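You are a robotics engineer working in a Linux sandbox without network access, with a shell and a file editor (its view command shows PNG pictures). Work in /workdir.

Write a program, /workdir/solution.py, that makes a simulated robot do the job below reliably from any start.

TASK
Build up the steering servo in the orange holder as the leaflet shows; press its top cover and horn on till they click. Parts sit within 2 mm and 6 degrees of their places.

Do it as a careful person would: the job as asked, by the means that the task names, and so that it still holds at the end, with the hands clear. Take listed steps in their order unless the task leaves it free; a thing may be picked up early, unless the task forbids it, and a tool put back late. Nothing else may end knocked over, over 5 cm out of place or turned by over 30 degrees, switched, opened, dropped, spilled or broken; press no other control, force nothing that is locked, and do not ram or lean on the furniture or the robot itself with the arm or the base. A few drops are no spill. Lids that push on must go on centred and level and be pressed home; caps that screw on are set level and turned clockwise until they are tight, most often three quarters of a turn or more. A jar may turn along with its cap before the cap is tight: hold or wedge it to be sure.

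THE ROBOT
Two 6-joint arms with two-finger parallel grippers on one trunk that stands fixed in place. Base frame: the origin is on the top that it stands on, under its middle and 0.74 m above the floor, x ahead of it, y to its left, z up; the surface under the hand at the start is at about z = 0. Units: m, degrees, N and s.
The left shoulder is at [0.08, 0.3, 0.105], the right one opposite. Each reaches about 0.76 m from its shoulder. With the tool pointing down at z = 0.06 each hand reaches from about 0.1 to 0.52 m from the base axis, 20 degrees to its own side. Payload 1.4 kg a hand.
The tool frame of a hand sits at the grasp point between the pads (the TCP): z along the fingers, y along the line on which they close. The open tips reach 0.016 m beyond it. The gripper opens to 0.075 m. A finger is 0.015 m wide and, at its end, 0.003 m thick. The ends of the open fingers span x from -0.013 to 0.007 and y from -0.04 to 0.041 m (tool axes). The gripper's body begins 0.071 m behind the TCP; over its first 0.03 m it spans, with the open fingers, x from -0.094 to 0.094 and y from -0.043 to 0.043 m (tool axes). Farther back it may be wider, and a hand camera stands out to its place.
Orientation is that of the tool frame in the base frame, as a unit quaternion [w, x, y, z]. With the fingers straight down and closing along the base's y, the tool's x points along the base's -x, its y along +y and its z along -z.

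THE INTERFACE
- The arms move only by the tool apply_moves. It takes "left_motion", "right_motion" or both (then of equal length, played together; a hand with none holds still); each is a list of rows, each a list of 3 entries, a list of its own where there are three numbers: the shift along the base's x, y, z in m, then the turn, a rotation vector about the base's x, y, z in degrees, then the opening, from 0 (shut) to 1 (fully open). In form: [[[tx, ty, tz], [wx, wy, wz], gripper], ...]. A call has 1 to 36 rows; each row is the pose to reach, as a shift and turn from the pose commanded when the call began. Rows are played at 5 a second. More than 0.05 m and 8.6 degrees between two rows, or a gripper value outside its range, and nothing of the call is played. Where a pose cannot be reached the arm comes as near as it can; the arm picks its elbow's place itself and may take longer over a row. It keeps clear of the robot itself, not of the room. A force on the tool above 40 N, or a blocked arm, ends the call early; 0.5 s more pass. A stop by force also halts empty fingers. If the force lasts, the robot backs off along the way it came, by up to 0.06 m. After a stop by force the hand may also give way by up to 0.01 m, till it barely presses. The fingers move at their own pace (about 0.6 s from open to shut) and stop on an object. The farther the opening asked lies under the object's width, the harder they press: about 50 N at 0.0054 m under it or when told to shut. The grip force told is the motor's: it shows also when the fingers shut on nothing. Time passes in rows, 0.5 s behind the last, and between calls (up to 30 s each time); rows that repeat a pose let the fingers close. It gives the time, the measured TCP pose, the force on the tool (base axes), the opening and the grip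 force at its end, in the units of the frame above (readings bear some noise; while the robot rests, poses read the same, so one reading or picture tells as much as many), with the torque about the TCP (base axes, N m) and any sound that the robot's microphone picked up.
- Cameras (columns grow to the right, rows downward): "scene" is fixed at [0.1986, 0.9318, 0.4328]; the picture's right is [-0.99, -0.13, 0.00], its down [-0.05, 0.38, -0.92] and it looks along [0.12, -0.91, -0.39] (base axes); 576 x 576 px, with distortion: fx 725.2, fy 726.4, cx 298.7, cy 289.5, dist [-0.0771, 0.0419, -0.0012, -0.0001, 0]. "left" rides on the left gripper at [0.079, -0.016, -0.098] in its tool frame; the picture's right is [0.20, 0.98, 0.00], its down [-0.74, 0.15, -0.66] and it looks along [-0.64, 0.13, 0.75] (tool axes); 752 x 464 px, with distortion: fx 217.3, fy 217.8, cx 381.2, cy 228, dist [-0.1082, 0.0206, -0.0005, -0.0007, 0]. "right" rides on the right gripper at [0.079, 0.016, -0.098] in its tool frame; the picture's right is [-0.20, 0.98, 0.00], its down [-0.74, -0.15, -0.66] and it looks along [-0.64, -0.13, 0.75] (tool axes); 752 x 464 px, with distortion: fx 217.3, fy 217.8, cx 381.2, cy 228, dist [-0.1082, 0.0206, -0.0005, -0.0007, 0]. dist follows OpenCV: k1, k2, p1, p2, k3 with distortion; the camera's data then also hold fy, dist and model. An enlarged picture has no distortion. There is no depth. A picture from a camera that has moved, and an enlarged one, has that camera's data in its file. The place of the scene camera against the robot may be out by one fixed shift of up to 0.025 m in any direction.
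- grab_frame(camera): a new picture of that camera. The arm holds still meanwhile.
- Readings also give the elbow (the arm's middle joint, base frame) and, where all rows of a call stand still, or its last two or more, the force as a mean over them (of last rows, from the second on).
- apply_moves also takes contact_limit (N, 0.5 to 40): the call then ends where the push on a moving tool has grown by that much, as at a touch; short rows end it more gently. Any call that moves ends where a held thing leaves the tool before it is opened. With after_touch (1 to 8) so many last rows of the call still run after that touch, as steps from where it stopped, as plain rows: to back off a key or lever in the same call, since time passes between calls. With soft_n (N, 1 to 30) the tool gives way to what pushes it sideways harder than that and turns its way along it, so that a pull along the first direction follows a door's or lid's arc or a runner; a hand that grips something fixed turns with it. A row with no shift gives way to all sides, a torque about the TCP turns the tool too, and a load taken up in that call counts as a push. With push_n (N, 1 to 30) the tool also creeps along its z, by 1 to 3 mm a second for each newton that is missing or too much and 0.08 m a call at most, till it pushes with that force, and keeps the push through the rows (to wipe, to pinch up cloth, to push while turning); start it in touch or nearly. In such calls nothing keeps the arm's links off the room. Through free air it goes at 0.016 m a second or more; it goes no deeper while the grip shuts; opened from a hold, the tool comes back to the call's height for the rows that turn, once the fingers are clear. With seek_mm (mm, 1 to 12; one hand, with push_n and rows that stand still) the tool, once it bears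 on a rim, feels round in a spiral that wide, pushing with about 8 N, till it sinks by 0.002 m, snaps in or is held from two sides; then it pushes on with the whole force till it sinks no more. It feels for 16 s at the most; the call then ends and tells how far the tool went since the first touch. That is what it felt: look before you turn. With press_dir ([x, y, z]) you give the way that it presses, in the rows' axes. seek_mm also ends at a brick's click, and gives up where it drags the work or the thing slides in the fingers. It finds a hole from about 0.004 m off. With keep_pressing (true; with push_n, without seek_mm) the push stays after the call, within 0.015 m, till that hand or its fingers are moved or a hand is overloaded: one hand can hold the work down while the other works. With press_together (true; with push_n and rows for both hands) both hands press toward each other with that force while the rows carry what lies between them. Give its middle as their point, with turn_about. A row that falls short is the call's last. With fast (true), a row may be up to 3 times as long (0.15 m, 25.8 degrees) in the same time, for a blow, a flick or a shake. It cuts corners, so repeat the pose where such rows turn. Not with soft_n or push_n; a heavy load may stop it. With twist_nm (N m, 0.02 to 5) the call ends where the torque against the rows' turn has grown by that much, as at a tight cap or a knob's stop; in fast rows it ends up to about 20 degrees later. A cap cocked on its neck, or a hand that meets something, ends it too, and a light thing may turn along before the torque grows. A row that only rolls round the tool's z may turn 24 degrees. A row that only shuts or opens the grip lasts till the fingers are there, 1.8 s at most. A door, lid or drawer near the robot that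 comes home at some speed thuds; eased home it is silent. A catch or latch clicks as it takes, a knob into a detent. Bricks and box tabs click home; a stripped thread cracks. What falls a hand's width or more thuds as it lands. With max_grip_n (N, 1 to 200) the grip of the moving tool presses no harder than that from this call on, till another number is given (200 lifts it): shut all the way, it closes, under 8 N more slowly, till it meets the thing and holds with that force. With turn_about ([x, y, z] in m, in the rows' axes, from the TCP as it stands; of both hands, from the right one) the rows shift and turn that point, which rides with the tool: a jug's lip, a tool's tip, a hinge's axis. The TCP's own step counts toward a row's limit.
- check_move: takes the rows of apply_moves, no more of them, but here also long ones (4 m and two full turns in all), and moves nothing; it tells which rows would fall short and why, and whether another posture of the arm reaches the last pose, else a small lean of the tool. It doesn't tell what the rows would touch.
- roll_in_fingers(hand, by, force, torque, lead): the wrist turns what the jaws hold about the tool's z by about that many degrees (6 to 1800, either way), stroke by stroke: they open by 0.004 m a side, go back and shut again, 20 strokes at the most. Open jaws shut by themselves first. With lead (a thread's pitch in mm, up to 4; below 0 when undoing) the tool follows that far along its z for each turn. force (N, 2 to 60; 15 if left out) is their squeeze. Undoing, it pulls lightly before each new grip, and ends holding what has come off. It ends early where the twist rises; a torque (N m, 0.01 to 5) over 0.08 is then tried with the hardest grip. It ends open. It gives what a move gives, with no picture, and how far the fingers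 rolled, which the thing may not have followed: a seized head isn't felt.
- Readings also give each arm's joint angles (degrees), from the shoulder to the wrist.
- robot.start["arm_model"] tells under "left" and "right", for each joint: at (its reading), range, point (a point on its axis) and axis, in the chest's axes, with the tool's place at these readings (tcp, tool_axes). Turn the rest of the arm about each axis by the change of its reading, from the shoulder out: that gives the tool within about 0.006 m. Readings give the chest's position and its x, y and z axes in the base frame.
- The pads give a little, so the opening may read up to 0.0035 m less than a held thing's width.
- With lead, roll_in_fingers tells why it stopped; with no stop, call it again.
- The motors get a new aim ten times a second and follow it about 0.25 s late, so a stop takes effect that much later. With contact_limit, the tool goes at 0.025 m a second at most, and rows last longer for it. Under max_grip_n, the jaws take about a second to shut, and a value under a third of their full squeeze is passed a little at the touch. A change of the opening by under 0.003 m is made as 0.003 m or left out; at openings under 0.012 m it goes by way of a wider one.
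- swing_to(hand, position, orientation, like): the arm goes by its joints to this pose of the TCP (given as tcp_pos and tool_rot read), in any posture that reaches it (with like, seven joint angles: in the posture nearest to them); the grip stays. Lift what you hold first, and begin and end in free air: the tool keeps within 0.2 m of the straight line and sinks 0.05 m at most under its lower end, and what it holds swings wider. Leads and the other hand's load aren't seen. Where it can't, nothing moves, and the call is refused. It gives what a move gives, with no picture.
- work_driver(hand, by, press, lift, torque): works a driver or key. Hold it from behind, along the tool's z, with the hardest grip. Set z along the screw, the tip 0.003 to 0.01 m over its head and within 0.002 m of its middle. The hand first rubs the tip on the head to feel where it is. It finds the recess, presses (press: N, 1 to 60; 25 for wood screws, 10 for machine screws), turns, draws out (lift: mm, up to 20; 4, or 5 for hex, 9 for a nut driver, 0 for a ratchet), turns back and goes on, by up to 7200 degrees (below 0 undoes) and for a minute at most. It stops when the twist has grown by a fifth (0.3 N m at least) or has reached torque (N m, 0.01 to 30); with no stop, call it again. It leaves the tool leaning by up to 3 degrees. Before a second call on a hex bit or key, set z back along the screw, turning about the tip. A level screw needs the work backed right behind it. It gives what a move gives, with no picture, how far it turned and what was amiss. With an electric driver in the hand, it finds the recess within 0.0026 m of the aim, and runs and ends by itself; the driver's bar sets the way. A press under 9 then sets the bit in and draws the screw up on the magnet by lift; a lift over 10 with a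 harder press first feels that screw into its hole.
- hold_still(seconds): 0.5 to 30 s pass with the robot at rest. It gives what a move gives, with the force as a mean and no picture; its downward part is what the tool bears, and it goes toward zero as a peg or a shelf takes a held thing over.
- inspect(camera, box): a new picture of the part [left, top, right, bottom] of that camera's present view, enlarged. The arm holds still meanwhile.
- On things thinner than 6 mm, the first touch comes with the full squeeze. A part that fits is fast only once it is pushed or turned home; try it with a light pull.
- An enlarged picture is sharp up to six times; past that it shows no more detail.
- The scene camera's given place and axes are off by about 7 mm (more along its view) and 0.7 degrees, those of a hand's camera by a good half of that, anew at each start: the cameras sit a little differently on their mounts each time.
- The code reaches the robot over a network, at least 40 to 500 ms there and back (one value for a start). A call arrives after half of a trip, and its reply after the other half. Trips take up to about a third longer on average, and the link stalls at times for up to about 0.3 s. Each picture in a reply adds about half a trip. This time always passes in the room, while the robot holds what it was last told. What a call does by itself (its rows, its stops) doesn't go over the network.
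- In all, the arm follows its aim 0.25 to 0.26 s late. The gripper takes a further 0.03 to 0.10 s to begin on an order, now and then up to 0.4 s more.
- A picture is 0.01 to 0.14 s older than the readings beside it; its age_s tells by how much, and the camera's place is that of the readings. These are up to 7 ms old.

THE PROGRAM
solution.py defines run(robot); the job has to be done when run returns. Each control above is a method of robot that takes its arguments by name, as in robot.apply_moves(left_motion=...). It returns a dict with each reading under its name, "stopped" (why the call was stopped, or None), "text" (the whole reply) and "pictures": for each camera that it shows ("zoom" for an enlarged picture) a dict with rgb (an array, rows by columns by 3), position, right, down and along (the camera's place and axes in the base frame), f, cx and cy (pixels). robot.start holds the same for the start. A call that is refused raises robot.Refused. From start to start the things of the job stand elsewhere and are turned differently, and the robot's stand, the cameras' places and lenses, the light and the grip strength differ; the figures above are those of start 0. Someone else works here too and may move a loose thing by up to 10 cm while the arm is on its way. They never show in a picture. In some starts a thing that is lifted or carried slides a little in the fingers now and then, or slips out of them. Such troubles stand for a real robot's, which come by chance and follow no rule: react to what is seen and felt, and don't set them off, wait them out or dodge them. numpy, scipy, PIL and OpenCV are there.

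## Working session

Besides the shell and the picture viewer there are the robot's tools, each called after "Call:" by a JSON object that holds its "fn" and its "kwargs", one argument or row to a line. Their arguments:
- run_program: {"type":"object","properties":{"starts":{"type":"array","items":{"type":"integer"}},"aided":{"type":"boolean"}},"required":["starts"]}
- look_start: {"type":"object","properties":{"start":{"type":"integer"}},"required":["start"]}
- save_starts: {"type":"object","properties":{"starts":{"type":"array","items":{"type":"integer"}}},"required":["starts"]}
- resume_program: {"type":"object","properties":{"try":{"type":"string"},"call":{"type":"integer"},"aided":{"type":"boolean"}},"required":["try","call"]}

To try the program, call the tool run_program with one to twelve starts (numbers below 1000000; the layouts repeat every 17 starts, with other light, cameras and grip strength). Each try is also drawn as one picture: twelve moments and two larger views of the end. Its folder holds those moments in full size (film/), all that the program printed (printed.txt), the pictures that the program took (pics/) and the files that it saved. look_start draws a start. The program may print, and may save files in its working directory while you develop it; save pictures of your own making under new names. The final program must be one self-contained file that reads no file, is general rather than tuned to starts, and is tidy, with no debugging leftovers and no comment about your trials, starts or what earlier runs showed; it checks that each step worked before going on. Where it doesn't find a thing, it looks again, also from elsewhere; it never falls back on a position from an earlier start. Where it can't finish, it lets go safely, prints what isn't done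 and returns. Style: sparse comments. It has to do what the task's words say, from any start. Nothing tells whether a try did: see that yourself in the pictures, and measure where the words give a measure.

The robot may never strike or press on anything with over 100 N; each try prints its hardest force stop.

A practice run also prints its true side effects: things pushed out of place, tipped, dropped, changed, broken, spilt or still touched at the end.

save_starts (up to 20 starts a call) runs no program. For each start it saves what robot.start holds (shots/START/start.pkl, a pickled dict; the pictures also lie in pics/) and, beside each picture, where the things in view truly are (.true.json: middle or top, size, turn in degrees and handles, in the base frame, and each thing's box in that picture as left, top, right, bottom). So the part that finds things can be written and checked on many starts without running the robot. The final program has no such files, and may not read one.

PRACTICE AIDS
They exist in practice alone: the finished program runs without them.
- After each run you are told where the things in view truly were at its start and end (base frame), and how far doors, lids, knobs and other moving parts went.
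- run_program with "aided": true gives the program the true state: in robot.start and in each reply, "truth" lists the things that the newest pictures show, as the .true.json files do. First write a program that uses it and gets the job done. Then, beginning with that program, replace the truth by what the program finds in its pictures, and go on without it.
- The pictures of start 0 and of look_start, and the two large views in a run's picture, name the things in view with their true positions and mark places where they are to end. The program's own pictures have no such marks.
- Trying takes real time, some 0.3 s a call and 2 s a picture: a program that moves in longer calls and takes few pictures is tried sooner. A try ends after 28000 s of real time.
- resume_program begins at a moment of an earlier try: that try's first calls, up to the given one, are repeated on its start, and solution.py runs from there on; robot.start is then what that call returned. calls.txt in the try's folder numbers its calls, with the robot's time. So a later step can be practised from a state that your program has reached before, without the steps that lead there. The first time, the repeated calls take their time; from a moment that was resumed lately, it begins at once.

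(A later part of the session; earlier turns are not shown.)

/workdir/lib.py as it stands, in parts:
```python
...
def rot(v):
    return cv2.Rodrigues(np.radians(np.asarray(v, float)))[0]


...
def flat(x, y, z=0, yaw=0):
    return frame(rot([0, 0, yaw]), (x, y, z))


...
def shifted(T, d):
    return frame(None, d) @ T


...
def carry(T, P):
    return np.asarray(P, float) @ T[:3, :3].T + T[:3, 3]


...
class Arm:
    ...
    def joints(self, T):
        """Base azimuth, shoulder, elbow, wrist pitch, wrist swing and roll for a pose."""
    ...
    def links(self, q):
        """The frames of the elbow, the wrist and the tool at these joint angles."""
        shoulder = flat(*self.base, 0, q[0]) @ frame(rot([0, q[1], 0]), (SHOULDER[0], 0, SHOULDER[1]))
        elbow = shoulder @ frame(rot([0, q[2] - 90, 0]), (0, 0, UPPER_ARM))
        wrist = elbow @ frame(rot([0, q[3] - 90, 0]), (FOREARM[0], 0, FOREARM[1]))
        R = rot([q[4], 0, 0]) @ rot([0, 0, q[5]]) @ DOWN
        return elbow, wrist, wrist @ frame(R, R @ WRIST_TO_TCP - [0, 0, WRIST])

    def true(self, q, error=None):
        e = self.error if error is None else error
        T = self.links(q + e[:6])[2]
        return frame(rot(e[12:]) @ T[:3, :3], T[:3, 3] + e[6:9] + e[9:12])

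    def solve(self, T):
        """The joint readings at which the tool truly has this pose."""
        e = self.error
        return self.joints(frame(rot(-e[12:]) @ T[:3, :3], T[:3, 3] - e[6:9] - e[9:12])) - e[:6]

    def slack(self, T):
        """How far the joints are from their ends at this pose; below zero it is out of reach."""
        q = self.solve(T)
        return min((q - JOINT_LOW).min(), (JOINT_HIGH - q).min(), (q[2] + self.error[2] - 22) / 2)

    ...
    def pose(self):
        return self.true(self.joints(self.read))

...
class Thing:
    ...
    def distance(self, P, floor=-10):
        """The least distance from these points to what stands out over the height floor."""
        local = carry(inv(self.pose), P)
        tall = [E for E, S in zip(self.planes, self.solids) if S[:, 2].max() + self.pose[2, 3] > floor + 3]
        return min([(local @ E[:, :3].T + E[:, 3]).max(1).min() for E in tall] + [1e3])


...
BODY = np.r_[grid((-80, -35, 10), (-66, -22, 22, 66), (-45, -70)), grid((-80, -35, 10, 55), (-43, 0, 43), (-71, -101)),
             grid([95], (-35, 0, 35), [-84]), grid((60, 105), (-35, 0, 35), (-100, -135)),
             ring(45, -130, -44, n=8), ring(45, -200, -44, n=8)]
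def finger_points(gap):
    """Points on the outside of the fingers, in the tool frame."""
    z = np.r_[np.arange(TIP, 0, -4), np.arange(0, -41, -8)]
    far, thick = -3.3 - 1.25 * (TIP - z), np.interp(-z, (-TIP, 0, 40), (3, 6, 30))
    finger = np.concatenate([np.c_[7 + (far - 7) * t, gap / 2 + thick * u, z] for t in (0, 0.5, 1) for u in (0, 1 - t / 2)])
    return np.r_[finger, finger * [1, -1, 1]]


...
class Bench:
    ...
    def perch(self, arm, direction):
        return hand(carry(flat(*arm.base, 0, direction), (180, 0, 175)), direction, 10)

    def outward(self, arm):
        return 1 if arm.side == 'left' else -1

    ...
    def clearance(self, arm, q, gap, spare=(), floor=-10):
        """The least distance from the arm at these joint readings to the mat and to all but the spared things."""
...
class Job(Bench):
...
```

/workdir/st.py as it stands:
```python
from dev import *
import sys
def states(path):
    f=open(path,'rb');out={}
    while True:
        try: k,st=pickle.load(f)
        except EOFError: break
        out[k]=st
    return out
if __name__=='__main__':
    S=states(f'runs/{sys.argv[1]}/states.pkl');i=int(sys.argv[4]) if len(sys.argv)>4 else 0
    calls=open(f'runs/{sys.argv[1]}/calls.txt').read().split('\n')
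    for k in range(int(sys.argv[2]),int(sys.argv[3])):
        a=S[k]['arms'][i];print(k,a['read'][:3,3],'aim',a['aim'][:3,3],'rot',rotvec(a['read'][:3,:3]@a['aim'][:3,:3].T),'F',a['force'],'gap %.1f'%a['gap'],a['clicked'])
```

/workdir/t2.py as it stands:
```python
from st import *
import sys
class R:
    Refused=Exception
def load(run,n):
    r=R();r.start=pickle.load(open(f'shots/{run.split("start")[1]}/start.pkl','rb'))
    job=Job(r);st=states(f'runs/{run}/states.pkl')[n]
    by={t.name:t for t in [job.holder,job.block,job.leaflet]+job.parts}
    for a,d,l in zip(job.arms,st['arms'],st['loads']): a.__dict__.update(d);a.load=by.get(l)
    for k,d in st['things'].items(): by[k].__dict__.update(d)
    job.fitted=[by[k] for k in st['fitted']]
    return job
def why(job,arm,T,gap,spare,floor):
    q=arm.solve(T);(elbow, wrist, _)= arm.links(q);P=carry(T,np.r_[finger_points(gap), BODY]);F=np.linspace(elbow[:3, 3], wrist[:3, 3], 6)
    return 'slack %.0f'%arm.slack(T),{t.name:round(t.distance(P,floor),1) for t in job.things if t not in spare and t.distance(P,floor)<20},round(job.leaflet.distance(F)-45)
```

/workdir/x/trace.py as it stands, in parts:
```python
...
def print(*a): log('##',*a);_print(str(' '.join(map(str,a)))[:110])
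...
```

View /workdir/pics/a.png

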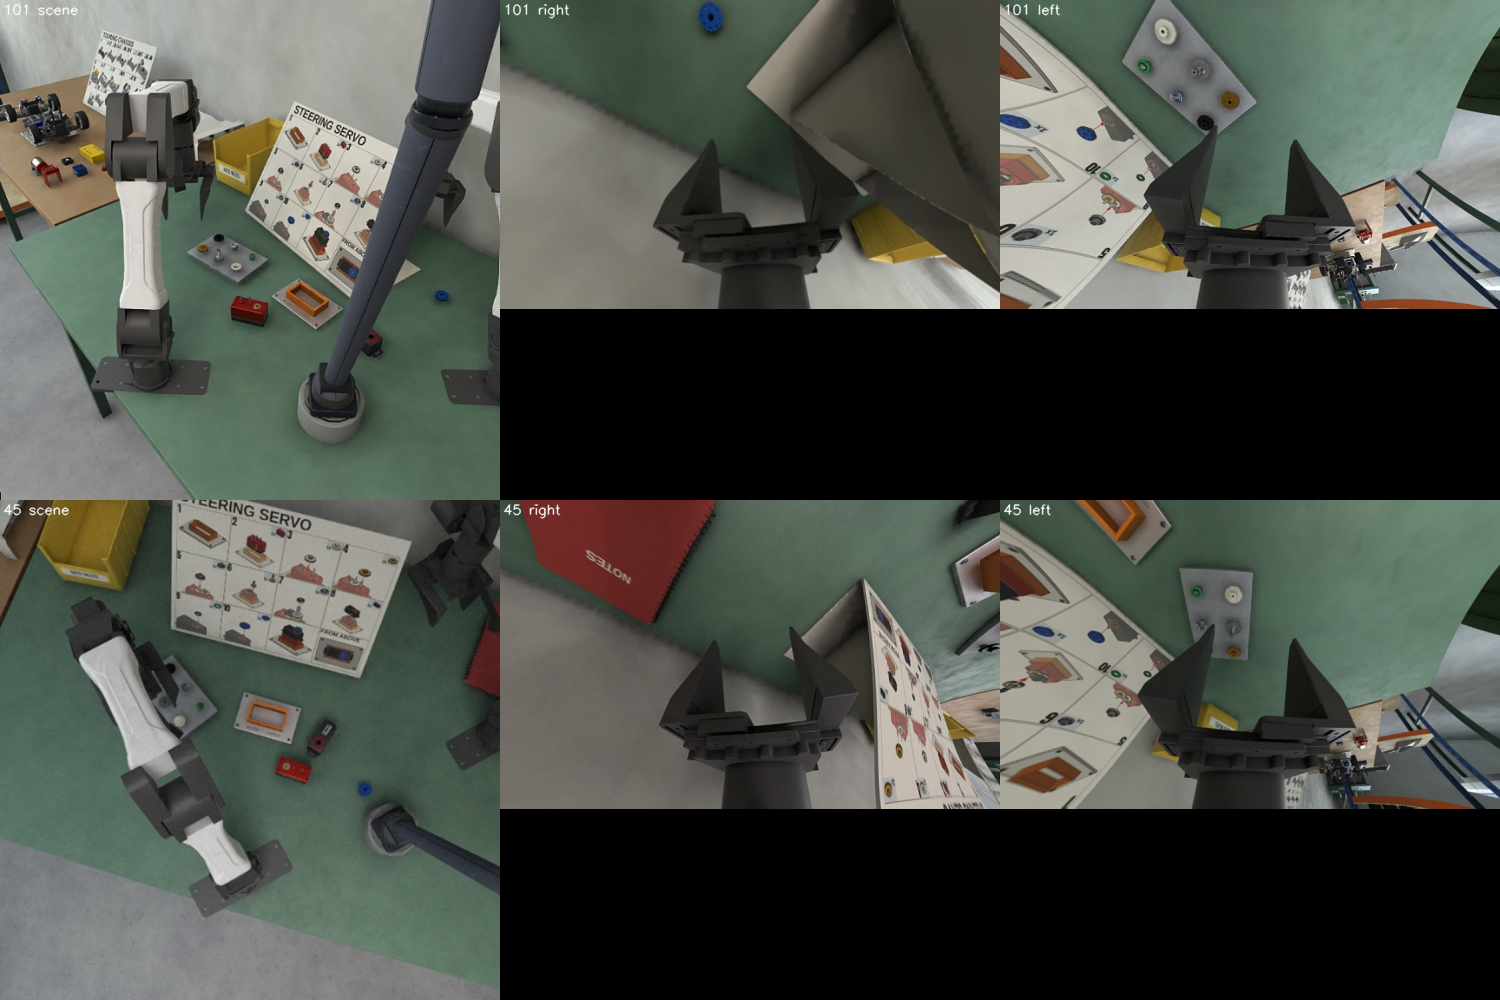

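```bash
cd /workdir && cat > s1.py <<'EOF'
from t2 import *
import json
def way(job,arm,kind):
    q=arm.joints(arm.read);o=job.outward(arm)
    if kind=='straight': return [q,arm.solve(job.perch(arm,q[0]))]
    if kind=='swing':
        p=q.copy();p[0]+=12*o*(abs(q[0])<30);return [q,p,arm.solve(job.perch(arm,p[0]))]
    a,b=kind;r=norm(arm.pose[:2,3]-arm.base)
    k=np.clip((r-180)/160,0,1)
    p=arm.solve(shifted(arm.pose,rot([0,0,q[0]])@[-a*k,b*o*k,0]));return [q,p,arm.solve(job.perch(arm,p[0]))]
kinds=['straight','swing',(80,45),(100,55),(100,45)]
print('leaflet clearance / advance toward wall:',kinds)
for s in range(17):
    r=R();r.start=pickle.load(open(f'shots/{s}/start.pkl','rb'));job=Job(r)
    for c in ('scene','left','right'):
        j=json.load(open(f'shots/{s}/pics/000_{c}.true.json'));j=j if isinstance(j,list) else j.get('things',j)
        for t in j:
            if t['name']=='leaflet': lf=t
    job.leaflet.pose=flat(*np.array(lf['centre'][:2])*1e3,0,lf['yaw']);job.fixtures=[job.leaflet]
    n=np.array([1,0,0]) if s in(2,8) else np.array([.707,-.707,0]);line=f'{s:2}'
    for arm in job.arms:
        line+=' | '+arm.side[0]+' %3.0f:'%job.clearance(arm,arm.joints(arm.read),75)
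        for kind in kinds:
            w=way(job,arm,kind);qs=np.concatenate([np.linspace(a,b,12) for a,b in zip(w,w[1:])])
            far=[max((carry(arm.true(q),BODY)@n).max(),arm.links(q)[1][:3,3]@n+45) for q in qs]
            line+=' %3.0f/%2.0f%s'%(min(job.clearance(arm,q,75) for q in qs),max(far)-far[0],'' if min(arm.slack(arm.true(q)) for q in qs)>2 else '!')
        if arm.side=='right': line+=' n0 %.0f'%far[0]
    print(line)
EOF
python3 s1.py
```

```text
leaflet clearance / advance toward wall: ['straight', 'swing', (80, 45), (100, 55), (100, 45)]
 0 | l 150: 150/ 0 150/ 0 150/ 0 150/ 0 150/ 0 | r  75:  75/ 0  75/33  75/ 0  75/ 0  75/ 0 n0 531
 1 | l 152: 152/ 0 152/ 0 152/ 0 152/ 0 152/ 0 | r  20:  20/ 0  18/29  20/ 0  20/ 0  20/ 0 n0 509
 2 | l 153: 153/ 0 153/ 0 153/ 0 153/ 0 153/ 0 | r  94:  94/ 0  94/ 0  94/ 0  94/ 0  94/ 0 n0 493
 3 | l 163: 163/ 0 163/ 0 163/ 0 163/ 0 163/ 0 | r   6:   6/ 0   6/32   6/ 0   6/ 0   6/ 0 n0 531
 4 | l 133: 133/ 0 133/ 0 133/ 0 133/ 0 133/ 0 | r -12: -12/ 0 -12/56 -12/ 1 -12/ 2 -12/ 0 n0 535
 5 | l 154: 154/ 0 154/ 0 154/ 0 154/ 0 154/ 0 | r -17: -22/ 0 -17/32 -20/ 0 -19/ 0 -20/ 0 n0 532
 6 | l 158: 158/46 158/46 158/33 158/30 158/32 | r  -5:  -5/ 0  -5/33  -5/ 0  -5/ 0  -5/ 0 n0 532
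 7 | l  97:  97/ 0  97/ 0  97/ 0  97/ 0  97/ 0 | r  54:  54/ 0  54/33  54/ 0  54/ 0  54/ 0 n0 531
 8 | l  49:  49/ 0  48/ 0  49/ 0  49/ 0  49/ 0 | r 159: 159/ 0 159/ 0 159/ 0 159/ 0 159/ 0 n0 495
 9 | l 154: 154/55 154/55 154/45 154/42 154/45 | r  75:  75/ 0  75/56  75/ 1  75/ 2  75/ 0 n0 535
10 | l 139: 139/ 0 139/ 0 139/ 0 139/ 0 139/ 0 | r  53:  53/ 0  53/56  53/ 1  53/ 2  53/ 0 n0 535
11 | l 157: 157/ 0 157/ 0 157/ 0 157/ 0 157/ 0 | r  17:  17/ 0  17/33  17/ 0  17/ 0  17/ 0 n0 531
12 | l 146: 146/ 0 146/ 0 146/ 0 146/ 0 146/ 0 | r  23:  23/ 0  19/29  23/ 0  23/ 0  23/ 0 n0 510
13 | l 158: 158/55 158/55 158/45 158/42 158/45 | r  38:  38/ 0  38/33  38/ 0  38/ 0  38/ 0 n0 531
14 | l 159: 159/ 0 159/ 0 159/ 0 159/ 0 159/ 0 | r -24: -24/ 0 -24/56 -24/ 1 -24/ 2 -24/ 0 n0 535
15 | l 152: 152/ 0 152/ 0 152/ 0 152/ 0 152/ 0 | r  18:  18/ 0  14/29  18/ 0  18/ 0  18/ 0 n0 509
16 | l 152: 152/ 0 152/ 0 152/ 0 152/ 0 152/ 0 | r -32: -36/ 0 -32/56 -32/ 1 -32/ 2 -32/ 0 n0 535
```

```bash
cd /workdir && cat >> s1.py <<'EOF'
print()
for s in (3,4,5,6,14,16):
    r=R();r.start=pickle.load(open(f'shots/{s}/start.pkl','rb'));job=Job(r)
    for c in ('scene','left','right'):
        j=json.load(open(f'shots/{s}/pics/000_{c}.true.json'));j=j if isinstance(j,list) else j.get('things',j)
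        for t in j:
            if t['name']=='leaflet': lf=t
    job.leaflet.pose=flat(*np.array(lf['centre'][:2])*1e3,0,lf['yaw']);arm=job.arms[1]
    for kind in ['straight','swing',(80,45),(100,55),(70,55),(60,60)]:
        w=way(job,arm,kind);qs=np.concatenate([np.linspace(a,b,6)[k>0:] for k,(a,b) in enumerate(zip(w,w[1:]))])
        P=np.r_[finger_points(75),BODY];n=np.array([.707,-.707,0])
        print(s,str(kind).ljust(9),[int(job.leaflet.distance(carry(arm.true(q),P))) for q in qs],int(max((carry(arm.true(q),BODY)@n).max() for q in qs)))
EOF
python3 s1.py | tail -36; python3 - <<'EOF'
import glob,re
for d in sorted(glob.glob('/workdir/runs/038_start*')):
    t=open(d+'/printed.txt').read()
    print(d[-7:],t.strip().replace('\n',' | ')[:80])
EOF
```

```text
3 straight  [11, 22, 34, 45, 57, 70] 530
3 swing     [11, 18, 25, 33, 42, 50, 59, 69, 78, 88, 98] 563
3 (80, 45)  [11, 19, 26, 33, 41, 48, 53, 59, 65, 71, 78] 530
3 (100, 55) [11, 20, 30, 39, 48, 57, 61, 65, 70, 75, 80] 530
3 (70, 55)  [11, 18, 26, 33, 40, 47, 53, 59, 66, 73, 80] 530
3 (60, 60)  [11, 18, 25, 32, 39, 45, 52, 58, 65, 73, 81] 531
4 straight  [-5, 17, 43, 69, 96, 122] 534
4 swing     [-5, 4, 16, 28, 40, 53, 71, 90, 111, 131, 152] 591
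4 (80, 45)  [-5, 11, 29, 47, 65, 82, 93, 105, 116, 129, 141] 535
4 (100, 55) [-5, 16, 38, 60, 82, 103, 112, 120, 129, 138, 148] 536
4 (70, 55)  [-5, 11, 29, 47, 64, 81, 93, 106, 119, 132, 145] 543
4 (60, 60)  [-5, 10, 27, 44, 61, 77, 90, 104, 118, 132, 147] 552
5 straight  [-10, -15, -5, 4, 15, 30] 532
5 swing     [-10, 0, 10, 20, 30, 39, 30, 36, 44, 52, 60] 564
5 (80, 45)  [-10, -12, -10, -3, 3, 10, 15, 19, 25, 30, 36] 532
5 (100, 55) [-10, -13, -6, 2, 10, 19, 22, 26, 30, 34, 39] 532
5 (70, 55)  [-10, -11, -9, -3, 3, 10, 16, 21, 26, 32, 38] 532
5 (60, 60)  [-10, -10, -10, -3, 2, 9, 15, 20, 26, 33, 39] 532
6 straight  [0, 10, 21, 32, 43, 55] 531
6 swing     [0, 8, 17, 26, 35, 45, 53, 61, 70, 79, 87] 564
6 (80, 45)  [0, 8, 15, 23, 30, 37, 42, 47, 53, 59, 65] 531
6 (100, 55) [0, 10, 19, 28, 37, 46, 50, 54, 58, 63, 68] 531
6 (70, 55)  [0, 8, 15, 23, 30, 37, 43, 48, 54, 61, 67] 531
6 (60, 60)  [0, 7, 15, 22, 29, 36, 42, 48, 54, 61, 68] 532
14 straight  [-18, -17, -6, 6, 41, 75] 535
14 swing     [-18, -16, -4, 10, 24, 38, 27, 39, 48, 54, 85] 591
14 (80, 45)  [-18, -4, 0, 3, 17, 29, 23, 29, 46, 63, 81] 536
14 (100, 55) [-18, -2, 3, 12, 30, 32, 31, 43, 56, 70, 83] 537
14 (70, 55)  [-18, -2, 5, 10, 15, 29, 34, 26, 45, 63, 82] 543
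14 (60, 60)  [-18, -3, 7, 15, 21, 26, 40, 32, 42, 62, 83] 552
16 straight  [-25, -27, -18, -11, 3, 29] 534
16 swing     [-25, -11, -2, 6, 17, 29, 28, 19, 22, 29, 44] 591
16 (80, 45)  [-25, -21, -19, -7, 7, 7, 10, 19, 10, 21, 38] 536
16 (100, 55) [-25, -20, -16, 5, 10, 17, 25, 23, 16, 29, 42] 536
16 (70, 55)  [-25, -19, -14, -10, 6, 19, 12, 24, 19, 22, 40] 543
16 (60, 60)  [-25, -17, -11, -5, 1, 17, 19, 20, 24, 22, 41] 552
start44 the brass gear slipped out of the fingers | The servo is built.
start45 the horn does not go home | The servo is built.
start46 The servo is built.
start47 the top cover is not where it was | The servo is built.
start48 The servo is built.
start49 The servo is built.
start50 The servo is built.
start51 the case slipped out of the fingers | The servo is built.
start52 The servo is built.
start53 The servo is built.
```

```bash
cd /workdir && ls && cat src/e_bench.py && cat s1.py
```

```text
b1.py
b10.py
b11.py
b12.py
b13.py
b14.py
b2.py
b3.py
b4.py
b5.py
b6.py
b7.py
b8.py
b9.py
blockT.pkl
build.py
c1.py
c2.py
c3.py
chk.py
cv.py
dd.py
dev.py
ed.py
ev.py
explib.py
final_v1.py
final_v2.py
final_v3.py
gaps.py
gearviews.pkl
kin.py
lf.py
lf2.py
lf3.py
lf4.py
lf5.py
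lf6.py
lf7.py
lib.py
lift.py
m1.py
mkexp.py
obs.pkl
pics
probe.pkl
reach.py
rec.py
rg.py
runs
s0.py
s1.py
sb.pkl
sb.py
sb2.py
sb3.py
shots
solution.py
src
src_v1
src_v2
src_v3
src_v4
src_v5
st.py
start0
t1.py
t2.py
t3.py
t4.py
t5.py
t6.py
t7.py
t8.py
t9.py
tr.py
util.py
v.py
vis.py
x
# ---------------------------------------------------------------- finding things and getting about

CRUISE = 135.0
LEANS = (0, 8, 16, 24, 32, 40)
ASIDE = ((0, 0, 0), (-45, 0, 0), (45, 0, 0), (0, 45, 0), (0, -45, 0), (-90, 0, 0))
FIXED, NEAR, LOOSE = (0.02, 0.02, 0.02, 0.01, 0.01, 0.01), (3, 3, 0.2, 0.1, 0.1, 5), (60, 60, 0.4, 0.2, 0.2, 30)
BODY = np.r_[grid((-80, -35, 10), (-66, -22, 22, 66), (-45, -70)), grid((-80, -35, 10, 55), (-43, 0, 43), (-71, -101)),
             grid([95], (-35, 0, 35), [-84]), grid((60, 105), (-35, 0, 35), (-100, -135)),
             ring(45, -130, -44, n=8), ring(45, -200, -44, n=8)]


def finger_points(gap):
    """Points on the outside of the fingers, in the tool frame."""
    z = np.r_[np.arange(TIP, 0, -4), np.arange(0, -41, -8)]
    far, thick = -3.3 - 1.25 * (TIP - z), np.interp(-z, (-TIP, 0, 40), (3, 6, 30))
    finger = np.concatenate([np.c_[7 + (far - 7) * t, gap / 2 + thick * u, z] for t in (0, 0.5, 1) for u in (0, 1 - t / 2)])
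    return np.r_[finger, finger * [1, -1, 1]]


def azimuth(arm, p):
    """The direction from an arm's base to a point."""
    return np.degrees(np.arctan2(p[1] - arm.base[1], p[0] - arm.base[0]))


def column(arm, T, top=CRUISE):
    """Poses from T up to the height top, leaning outward only as far as the arm needs."""
    inward, enough = rot([0, 0, azimuth(arm, T[:3, 3])])[:, 1], min(arm.slack(T), 6) - 1
    poses = []
    for p in np.linspace(T[:3, 3], np.maximum(T[:3, 3], (-1e4, -1e4, top)), 4):
        options = []
        for lean in range(0, 31, 3):
            P = frame(rot(-inward * lean) @ T[:3, :3], p)
            options.append((arm.slack(P), P))
            if options[-1][0] > enough:
                break
        poses.append(max(options, key=lambda o: o[0])[1])
    return poses


class Bench:
    """What is known of the bench, and how the arms look at it and move over it."""

    def __init__(self, robot):
        self.arms = [Arm(robot, side) for side in ('left', 'right')]
        self.holder, self.block, self.leaflet, self.mast = make_holder(), make_block(), make_leaflet(), make_mast()
        self.fixtures = [self.leaflet, self.mast] + [make_pedestal(arm.base) for arm in self.arms]
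        self.parts = make_parts()
        self.case, self.fitted = self.parts[0], []

    @property
    def things(self):
        return [t for t in [self.holder, self.block] + self.fixtures + self.parts if t.pose is not None]

    def seat(self, part):
        if part is self.case:
            return raised(self.holder.pose, FLOOR)
        return self.case.pose @ flat(part.seat[0], 0, part.seat[1])

    def home(self, part):
        return self.block.pose @ flat(*part.peg, PEG_SEAT)

    def support(self, p):
        """The height of what lies under a point."""
        tops = [(self.case, (33, 16), FLOOR + DECK)] * bool(self.fitted) + [(self.holder, (62, 40), FLOOR), (self.block, (80, 50), 12.0)]
        return next((top for thing, half, top in tops
                     if thing.pose is not None and (np.abs(carry(inv(thing.pose), p)[:2]) < half).all()), 0.0)

    def perch(self, arm, direction):
        return hand(carry(flat(*arm.base, 0, direction), (180, 0, 175)), direction, 10)

    def outward(self, arm):
        return 1 if arm.side == 'left' else -1

    def park(self, arm):
        T = self.perch(arm, 15 * self.outward(arm))
        if norm(T[:3, 3] - arm.pose[:3, 3]) > 20:
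            self.travel(arm, T)

    def take_turn(self, arm):
        """Gets the other arm out of the way."""
        for other in self.arms:
            if other is not arm:
                self.park(other)

    def clearance(self, arm, q, gap, spare=(), floor=-10):
        """The least distance from the arm at these joint readings to the mat and to all but the spared things."""
        (elbow, wrist, _), T = arm.links(q), arm.true(q)
        P = np.r_[finger_points(gap), BODY]
        if arm.load and arm.load not in spare:
            P = np.r_[P, carry(arm.load.held, arm.load.points[::4])]
        P, forearm = carry(T, P), np.linspace(elbow[:3, 3], wrist[:3, 3], 6)
        gaps = [carry(T, BODY)[:, 2].min() - 4]
        for thing in self.things:
            if thing in (self.leaflet, self.mast):
                gaps += [thing.distance(P) - 6, thing.distance(forearm) - 45]
            elif thing not in spare and thing is not arm.load:
                gaps.append(thing.distance(P, floor))
        return min(gaps)

    def comfort(self, arm, T, gap, spare=(), floor=-10, lift=25):
        """The least margin, of the joints and to other things, at a pose and on the way up from it, which is straight at first."""
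        slack = 2 * min(arm.slack(T), arm.slack(raised(T, lift))) - 6
        if slack < 0:
            return slack - 10
        poses = [T] + column(arm, raised(T, lift))[::3]
        return min(slack, 12, 2 * arm.slack(poses[-1]) - 2, *(self.clearance(arm, arm.solve(P), gap, spare, floor) for P in poses))

    def in_sight(self, arm, T, p, thing):
        """Whether, from this pose of the hand, nothing else stands before a thing at a point."""
        ray = (T @ arm.mount)[:3, 3] - p
        ray = p + np.arange(25, 101, 10)[:, None] * ray / norm(ray)
        return all(other.distance(ray) > 5 for other in self.things if other is not thing)

    def room(self, arm, way, steps):
        """The least clearance, and the least height of the hand, along a way through these joint readings."""
        qs = np.concatenate([np.linspace(a, b, steps + 1)[1:] for a, b in zip(way, way[1:])])
        return min(self.clearance(arm, q, arm.gap) for q in qs), min(arm.true(q)[2, 3] for q in qs)

    def rise(self, arm, top=CRUISE):
        if arm.pose[2, 3] < top - 10:
            arm.follow([arm.solve(T) for T in column(arm, arm.moved((0, 0, arm.lag)), top)[1:]], pace=20)

    def travel(self, arm, T):
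        """Goes up, over and down to a pose, by a way that is free."""
        self.rise(arm)
        start, end = arm.joints(arm.aim), arm.solve(T)
        tucked = [np.r_[q[0], arm.solve(self.perch(arm, q[0]))[1:4], 0, q[5]] for q in (start, end)]
        ways = [[end], [np.r_[end[0], start[1:]], end], [np.r_[start[0], end[1:]], end], [*tucked, end]]
        arm.follow(max(ways, key=lambda way: min(20, *np.subtract(self.room(arm, [start] + way, 8), (0, 95)))))
        arm.settle()

    def ferry(self, arm, T):
        """Carries the load to a pose by the lowest way that is free."""
        under = arm.pose[2, 3] - arm.load.bottom(arm.pose @ arm.load.held)
        for top in under + np.array([50, 70, 90]):
            clearance, height = self.room(arm, [arm.solve(column(arm, arm.pose, top)[-1]), arm.solve(T)], 24)
            if clearance > 12 and height > under + 40:
                self.rise(arm, top)
                arm.follow([arm.solve(T)], pace=20)
                return arm.settle()
        self.travel(arm, column(arm, T)[-1])
        arm.line(T, pace=15)

    def prepare(self, arm):
        """Makes way for an arm. At its first use it finds its fingertips and the holder."""
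        self.take_turn(arm)
        for _ in () if arm.calibrated and (arm.oriented or arm.prepared) else self.views([arm]):
            if arm.calibrated and (self.holder.pose is None or self.locate(arm, self.holder, FIXED)):
                break
        if not arm.calibrated:
            raise Trouble(f'the {arm.side} camera cannot make out the fingertips')
        arm.prepared = True

    def views(self, arms=None):
        """Wide pictures over the whole bench, from one arm after the other."""
        for arm in arms or self.arms:
            self.take_turn(arm)
            arm.grip = FULL_GAP
            for direction in (-10, -35, -60, -85, 25):
                T = self.perch(arm, direction * self.outward(arm))
                if self.clearance(arm, arm.solve(T), FULL_GAP) > 15:
                    self.travel(arm, T)
                    if not arm.calibrated:
                        arm.calibrate()
                    yield View(arm)

    def lookouts(self, p, rolls, leans=LEANS, part=None):
        """Brings an open hand over a point, turned in one way after the other; only where a part there would be in sight."""
        arms = sorted(self.arms, key=lambda arm: norm(arm.base - p[:2]) - 100 * arm.oriented)
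        for roll in rolls:
            for arm, aside, lean in itertools.product(arms, ASIDE, leans):
                yaw = azimuth(arm, p) + roll
                T = hand(carry(flat(p[0], p[1], CRUISE, yaw), aside), yaw, lean)
                shown = arm.sees(T, p + ring(25, 0, n=8)) == 1 and (not part or self.in_sight(arm, T, p, part))
                if shown and self.comfort(arm, T, FULL_GAP, lift=0) > 2:
                    self.prepare(arm)
                    arm.grip = FULL_GAP
                    self.travel(arm, T)
                    yield arm
                    break

    def measure(self, arm, thing, guess, reach, turns, hiding=()):
        """Fits a thing's outlines in an enlarged picture, less what these solids hide; None if they do not fit."""
        if not arm.sees(arm.pose, carry(guess, thing.points)):
            return None
        shot = arm.zoom(carry(inv(arm.pose) @ guess, thing.points), reach + 3)
        shot.hidden += [shot.hull(inv(arm.camera), P)[1] for P in hiding]
        slant = 0.3 + 3 * np.sqrt(np.trace(arm.cov[:6, :6]) / np.sum(Arm.SPREAD[:6] ** 2))
        fit = match(shot, [inv(arm.camera) @ guess], thing.model, reach, turns, slant)
        lean = tilt(inv(guess) @ arm.camera @ fit.T)
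        whole = fit.share.get('body', 1) > 0.5  # the cover's ring alone fits at any heading
        return fit if whole and fit.quality > 0.55 and fit.count >= 25 and lean < 2 + 2 * slant else None

    def sight(self, arm, thing, guess=None, reach=4.0, turns=(0,), doubt=LOOSE):
        """Looks closely for a thing near a pose; a good fit places the thing and corrects the arm."""
        if thing.tumbled:
            return self.track(arm, thing, reach + 2)
        guess = thing.pose if guess is None else guess
        hiding = [carry(part.pose, P) for part in self.fitted for P in part.solids] if thing is self.holder else ()
        fit = self.measure(arm, thing, guess, reach, turns, hiding)
        if fit and self.taken(thing, arm.camera @ fit.T):
            return None
        if fit:
            place = thing.pose if doubt is FIXED else level(arm.camera @ fit.T, guess[2, 3])
            thing.pose = level(arm.correct(fit, thing.size, place, doubt), guess[2, 3])
            arm.oriented |= thing is self.holder
            for part in self.parts:
                if part.pegged and thing is self.block:
                    part.pose = self.home(part)
        return fit

    def screened(self, view, p):
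        """Whether a point lies in or behind something that stands on the bench for good."""
        ray = np.linspace(view.camera[:3, 3], p, 60)
        return any(thing.pose is not None and thing.distance(ray) < 0 for thing in self.fixtures)

    def taken(self, part, pose):
        """Whether a part seen here would rather be another one."""
        return part in self.parts and any(other is not part and other.pose is not None and abs(other.across - part.across) < 2
                                          and (np.abs(other.pose[:3, 3] - pose[:3, 3]) < (8, 8, 4 if other in self.fitted else 40)).all()
                                          for other in self.parts)

    def spot(self, view, thing, doubt=LOOSE):
        """Looks closely at what could be the thing, standing upright, in a wide picture."""
        for guess in view.guesses(thing)[:3]:
            if self.screened(view, guess[:3, 3]) or self.taken(thing, guess):
                continue
            if doubt is FIXED:
                guess = flat(*guess[:3, 3], heading(thing.pose))
            elif thing in self.parts:
                guess = raised(guess, self.support(guess[:3, 3]))
            turns = thing.turns if thing in self.parts else np.arange(-8, 9, 4)
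            if self.sight(view.arm, thing, guess, 20, turns, doubt):
                return True
        return False

    def locate(self, arm, thing, doubt=LOOSE):
        """Finds a thing from where the arm is: near its known place, else anywhere in view."""
        fit = self.sight(arm, thing, None, 25 if arm.oriented else 50, (-4, 0, 4), doubt)
        return fit or not thing.tumbled and self.spot(View(arm), thing, doubt)

    def orient(self, arm, p):
        """Corrects the arm by the holder and the block, if they are near a point."""
        for thing, doubt, reach in ((self.holder, FIXED, 260), (self.block, LOOSE, 150)):
            if thing.pose is not None and norm(thing.pose[:2, 3] - p[:2]) < reach and arm.sees(arm.pose, carry(thing.pose, thing.points)):
                self.locate(arm, thing, doubt)

    def seated(self, arm, part, seat):
        """Counts a part as fitted if it is seen to sit on its seat."""
        top = part.seat[1] + part.points[:, 2].max()
        shaft = [carry(self.case.pose, drum(4.3, top, part.mouth, OUTPUT_PIN))] if DECK + 25 < top < part.mouth > DECK + 30 else []
        thing = Thing(part.name, case_model(RIM - FLOOR + 1), part.solids) if part is self.case else part
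        fit = self.measure(arm, thing, seat, 6, part.turns if part.period < 45 else (0,), shaft)
        if not fit or part is self.case and fit.quality < 0.75:
            return False
        seen = arm.camera @ fit.T
        ray = seen[:3, 3] - arm.camera[:3, 3]
        miss, ray = seen[:3, 3] - seat[:3, 3], ray / norm(ray)
        across = miss - ray * (miss[:2] @ ray[:2]) / (ray[:2] @ ray[:2] + 0.05)
        if norm(across[:2]) > 2 or across[2] > 2.5 or miss[2] > 1.5 + 100 / part.size:
            return False
        part.pose = level(seen, FLOOR) if part is self.case else seat
        self.fitted.append(part)
        return True

    def peek(self, arm, part, p):
        """A coarse picture of a spot, less the other loose parts, with its camera."""
        shot, T = arm.zoom(carry(inv(arm.pose), [p]), part.size / 2 + 28), inv(arm.camera)
        for other in self.parts:
            if other is not part and other.pose is not None and other not in self.fitted and norm(other.pose[:2, 3] - p[:2]) < 70:
                shot.hidden += [shot.hull(T @ other.pose, P)[1] for P in other.solids]
        return shot.shrunk(min(1, part.detail * norm(carry(T, p)) / shot.f[0])), arm.camera

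    def track(self, arm, part, reach):
        """Looks closely for a part that lies askew."""
        shot, camera = self.peek(arm, part, carry(part.pose, part.middle))
        fit = match(shot, [inv(camera) @ part.pose], part.rough, reach, slant=4)
        if fit.quality > 0.5 and fit.count >= 15:
            part.pose = arm.correct(fit, 5, part.pose, (2, 2, 2, 4, 4, 4))
            return fit

    def examine(self, part, p):
        """What is seen of a part near a point from three sides."""
        looks = []
        for arm in self.lookouts(p, (0, 80, -80), LEANS[2:] + LEANS[:2], part):
            self.orient(arm, p)
            looks.append(self.peek(arm, part, p))
        return recognise(part, looks, recognise(part, looks, p, 20).place, 5) if looks else Finding(0, 0, p, None)

    def lay(self, part, finding):
        """The pose of a part that was found, made level and put on what lies under it if it nearly is."""
        R = finding.pose[:3, :3]
        if not part.period and tilt(R) > 90:
            R = R @ rot([180, 0, 0])
        if tilt(R) < 9:
            R = rot([0, 0, heading(R)])
        pose = frame(R, finding.place - R @ part.middle)
        over = part.bottom(pose) - self.support(finding.place)
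        return raised(pose, -over if over < 7 else 0)

    def comb(self, arm, part, count):
        """Looks for a lost part on its seat, on its peg and at so many of the spots round about where the mat is hidden."""
        self.orient(arm, part.last)
        if not part.clicks and norm(self.seat(part)[:2, 3] - part.last[:2]) < 40 and self.seated(arm, part, self.seat(part)):
            return True
        if part.peg and norm(self.home(part)[:2, 3] - part.last[:2]) < 40 and self.sight(arm, part, self.home(part), 4, part.turns, NEAR):
            part.pegged = True
            return True
        view, spots = View(arm), part.last + sorted(grid(range(-280, 281, 28), range(-280, 281, 28), [0]), key=norm)
        spots[:, 2] = [self.support(p) + part.middle[2] for p in spots]
        spots = spots[view.cover(spots, grid(range(-12, 13, 3), range(-12, 13, 3), [0])) > 0.05]
        spots = itertools.islice((p for p in spots if not self.screened(view, p)), count)
        findings = [recognise(part, [self.peek(arm, part, p)], p, 20) for p in spots]
        findings = [f for f in findings if f.quality > 0.45 and f.merit > (20 if count < 30 else 9) and not self.taken(part, f.pose)]
        for _ in range(3):
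            if not findings:
                break
            best = max(findings, key=lambda f: f.merit)
            findings = [f for f in findings if norm(f.place[:2] - best.place[:2]) > 15]
            found = self.examine(part, best.place)
            if found.quality > 0.54 and found.merit > (27 if count < 50 else 20) and not self.taken(part, found.pose):
                part.pose = self.lay(part, found)
                return True
        return False

    def search(self, things):
        for thing in things:
            if thing.pose is None and thing.last is not None:
                for arm, count in zip(self.lookouts(thing.last, (0, 75, -75)), (14, 40, 70)):
                    if self.comb(arm, thing, count) if thing in self.parts else self.spot(View(arm), thing):
                        break
        missing = [thing for thing in things if thing.pose is None]
        for view in self.views() if missing else ():
            missing = [thing for thing in missing if not self.spot(view, thing)]
            if not missing:
                break
        if missing:
            raise Trouble('cannot find the ' + ', the '.join(thing.name for thing in missing))

    def survey(self):
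        """Finds everything. The hands swing outward before they draw in, as one may stand close behind the leaflet."""
        for arm in self.arms:
            arm.grip, q = FULL_GAP, arm.joints(arm.read)
            q[0] += 12 * self.outward(arm) * (abs(q[0]) < 30)
            arm.follow([q, arm.solve(self.perch(arm, q[0]))])
        seen = []
        for view in self.views():
            seen.append(view)
            for thing in (self.holder, self.block):
                if thing.pose is None:
                    self.spot(view, thing)
            if len(seen) >= 5 and self.holder.pose is not None:
                break
        self.leaflet.pose = agreement(seen, self.leaflet, grid(range(250, 851, 15), range(-510, 511, 15), [0]), np.arange(-180, 1, 5))[1]
        self.adjust_leaflet(seen)
        self.search([self.holder, self.block] + [part for part in self.parts if not part.peg])
        self.adjust_leaflet(seen + [View(self.read_holder())])

    def adjust_leaflet(self, views):
        T, near = self.leaflet.pose, range(-30, 31, 3)
        self.leaflet.pose = agreement(views, self.leaflet, T[:3, 3] + grid(near, near, [0]), heading(T) + np.arange(-8, 9))[1]

    def read_holder(self):
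        """Turns the holder's x toward OUTPUT: its lettering is then on the side of -y. Gives the arm that read it."""
        for arm in self.lookouts(self.holder.pose[:3, 3], (60, -60, 90, -90, 0)):
            fit = self.locate(arm, self.holder) and self.sight(arm, self.holder)
            if fit:
                ink = [self.ink(fit, side) for side in (-1, 1)]
                if max(ink) > 0.06 and min(ink) < max(ink) / 3:
                    self.holder.pose = self.holder.pose @ flat(0, 0, 0, 0 if ink[0] > ink[1] else 180)
                    return arm
        raise Trouble('cannot read the holder')

    def ink(self, fit, side):
        uv = fit.shot.project(fit.T, grid(np.arange(-35, 35, 0.25), side * np.arange(27, 35, 0.25), [FLOOR]))
        strip = sample(fit.shot.ch, uv.reshape(280, -1, 2))[..., 0]
        marks = cv2.morphologyEx(strip, cv2.MORPH_BLACKHAT, np.ones((9, 9))) > 0.15
        return np.mean(marks.ravel() & fit.shot.shows(uv))


from t2 import *
import json
def way(job,arm,kind):
    q=arm.joints(arm.read);o=job.outward(arm)
    if kind=='straight': return [q,arm.solve(job.perch(arm,q[0]))]
    if kind=='swing':
        p=q.copy();p[0]+=12*o*(abs(q[0])<30);return [q,p,arm.solve(job.perch(arm,p[0]))]
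    a,b=kind;r=norm(arm.pose[:2,3]-arm.base)
    k=np.clip((r-180)/160,0,1)
    p=arm.solve(shifted(arm.pose,rot([0,0,q[0]])@[-a*k,b*o*k,0]));return [q,p,arm.solve(job.perch(arm,p[0]))]
kinds=['straight','swing',(80,45),(100,55),(100,45)]
print('leaflet clearance / advance toward wall:',kinds)
for s in range(17):
    r=R();r.start=pickle.load(open(f'shots/{s}/start.pkl','rb'));job=Job(r)
    for c in ('scene','left','right'):
        j=json.load(open(f'shots/{s}/pics/000_{c}.true.json'));j=j if isinstance(j,list) else j.get('things',j)
        for t in j:
            if t['name']=='leaflet': lf=t
    job.leaflet.pose=flat(*np.array(lf['centre'][:2])*1e3,0,lf['yaw']);job.fixtures=[job.leaflet]
    n=np.array([1,0,0]) if s in(2,8) else np.array([.707,-.707,0]);line=f'{s:2}'
    for arm in job.arms:
        line+=' | '+arm.side[0]+' %3.0f:'%job.clearance(arm,arm.joints(arm.read),75)
        for kind in kinds:
            w=way(job,arm,kind);qs=np.concatenate([np.linspace(a,b,12) for a,b in zip(w,w[1:])])
            far=[max((carry(arm.true(q),BODY)@n).max(),arm.links(q)[1][:3,3]@n+45) for q in qs]
            line+=' %3.0f/%2.0f%s'%(min(job.clearance(arm,q,75) for q in qs),max(far)-far[0],'' if min(arm.slack(arm.true(q)) for q in qs)>2 else '!')
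        if arm.side=='right': line+=' n0 %.0f'%far[0]
    print(line)
print()
for s in (3,4,5,6,14,16):
    r=R();r.start=pickle.load(open(f'shots/{s}/start.pkl','rb'));job=Job(r)
    for c in ('scene','left','right'):
        j=json.load(open(f'shots/{s}/pics/000_{c}.true.json'));j=j if isinstance(j,list) else j.get('things',j)
        for t in j:
            if t['name']=='leaflet': lf=t
    job.leaflet.pose=flat(*np.array(lf['centre'][:2])*1e3,0,lf['yaw']);arm=job.arms[1]
    for kind in ['straight','swing',(80,45),(100,55),(70,55),(60,60)]:
        w=way(job,arm,kind);qs=np.concatenate([np.linspace(a,b,6)[k>0:] for k,(a,b) in enumerate(zip(w,w[1:]))])
        P=np.r_[finger_points(75),BODY];n=np.array([.707,-.707,0])
        print(s,str(kind).ljust(9),[int(job.leaflet.distance(carry(arm.true(q),P))) for q in qs],int(max((carry(arm.true(q),BODY)@n).max() for q in qs)))
```

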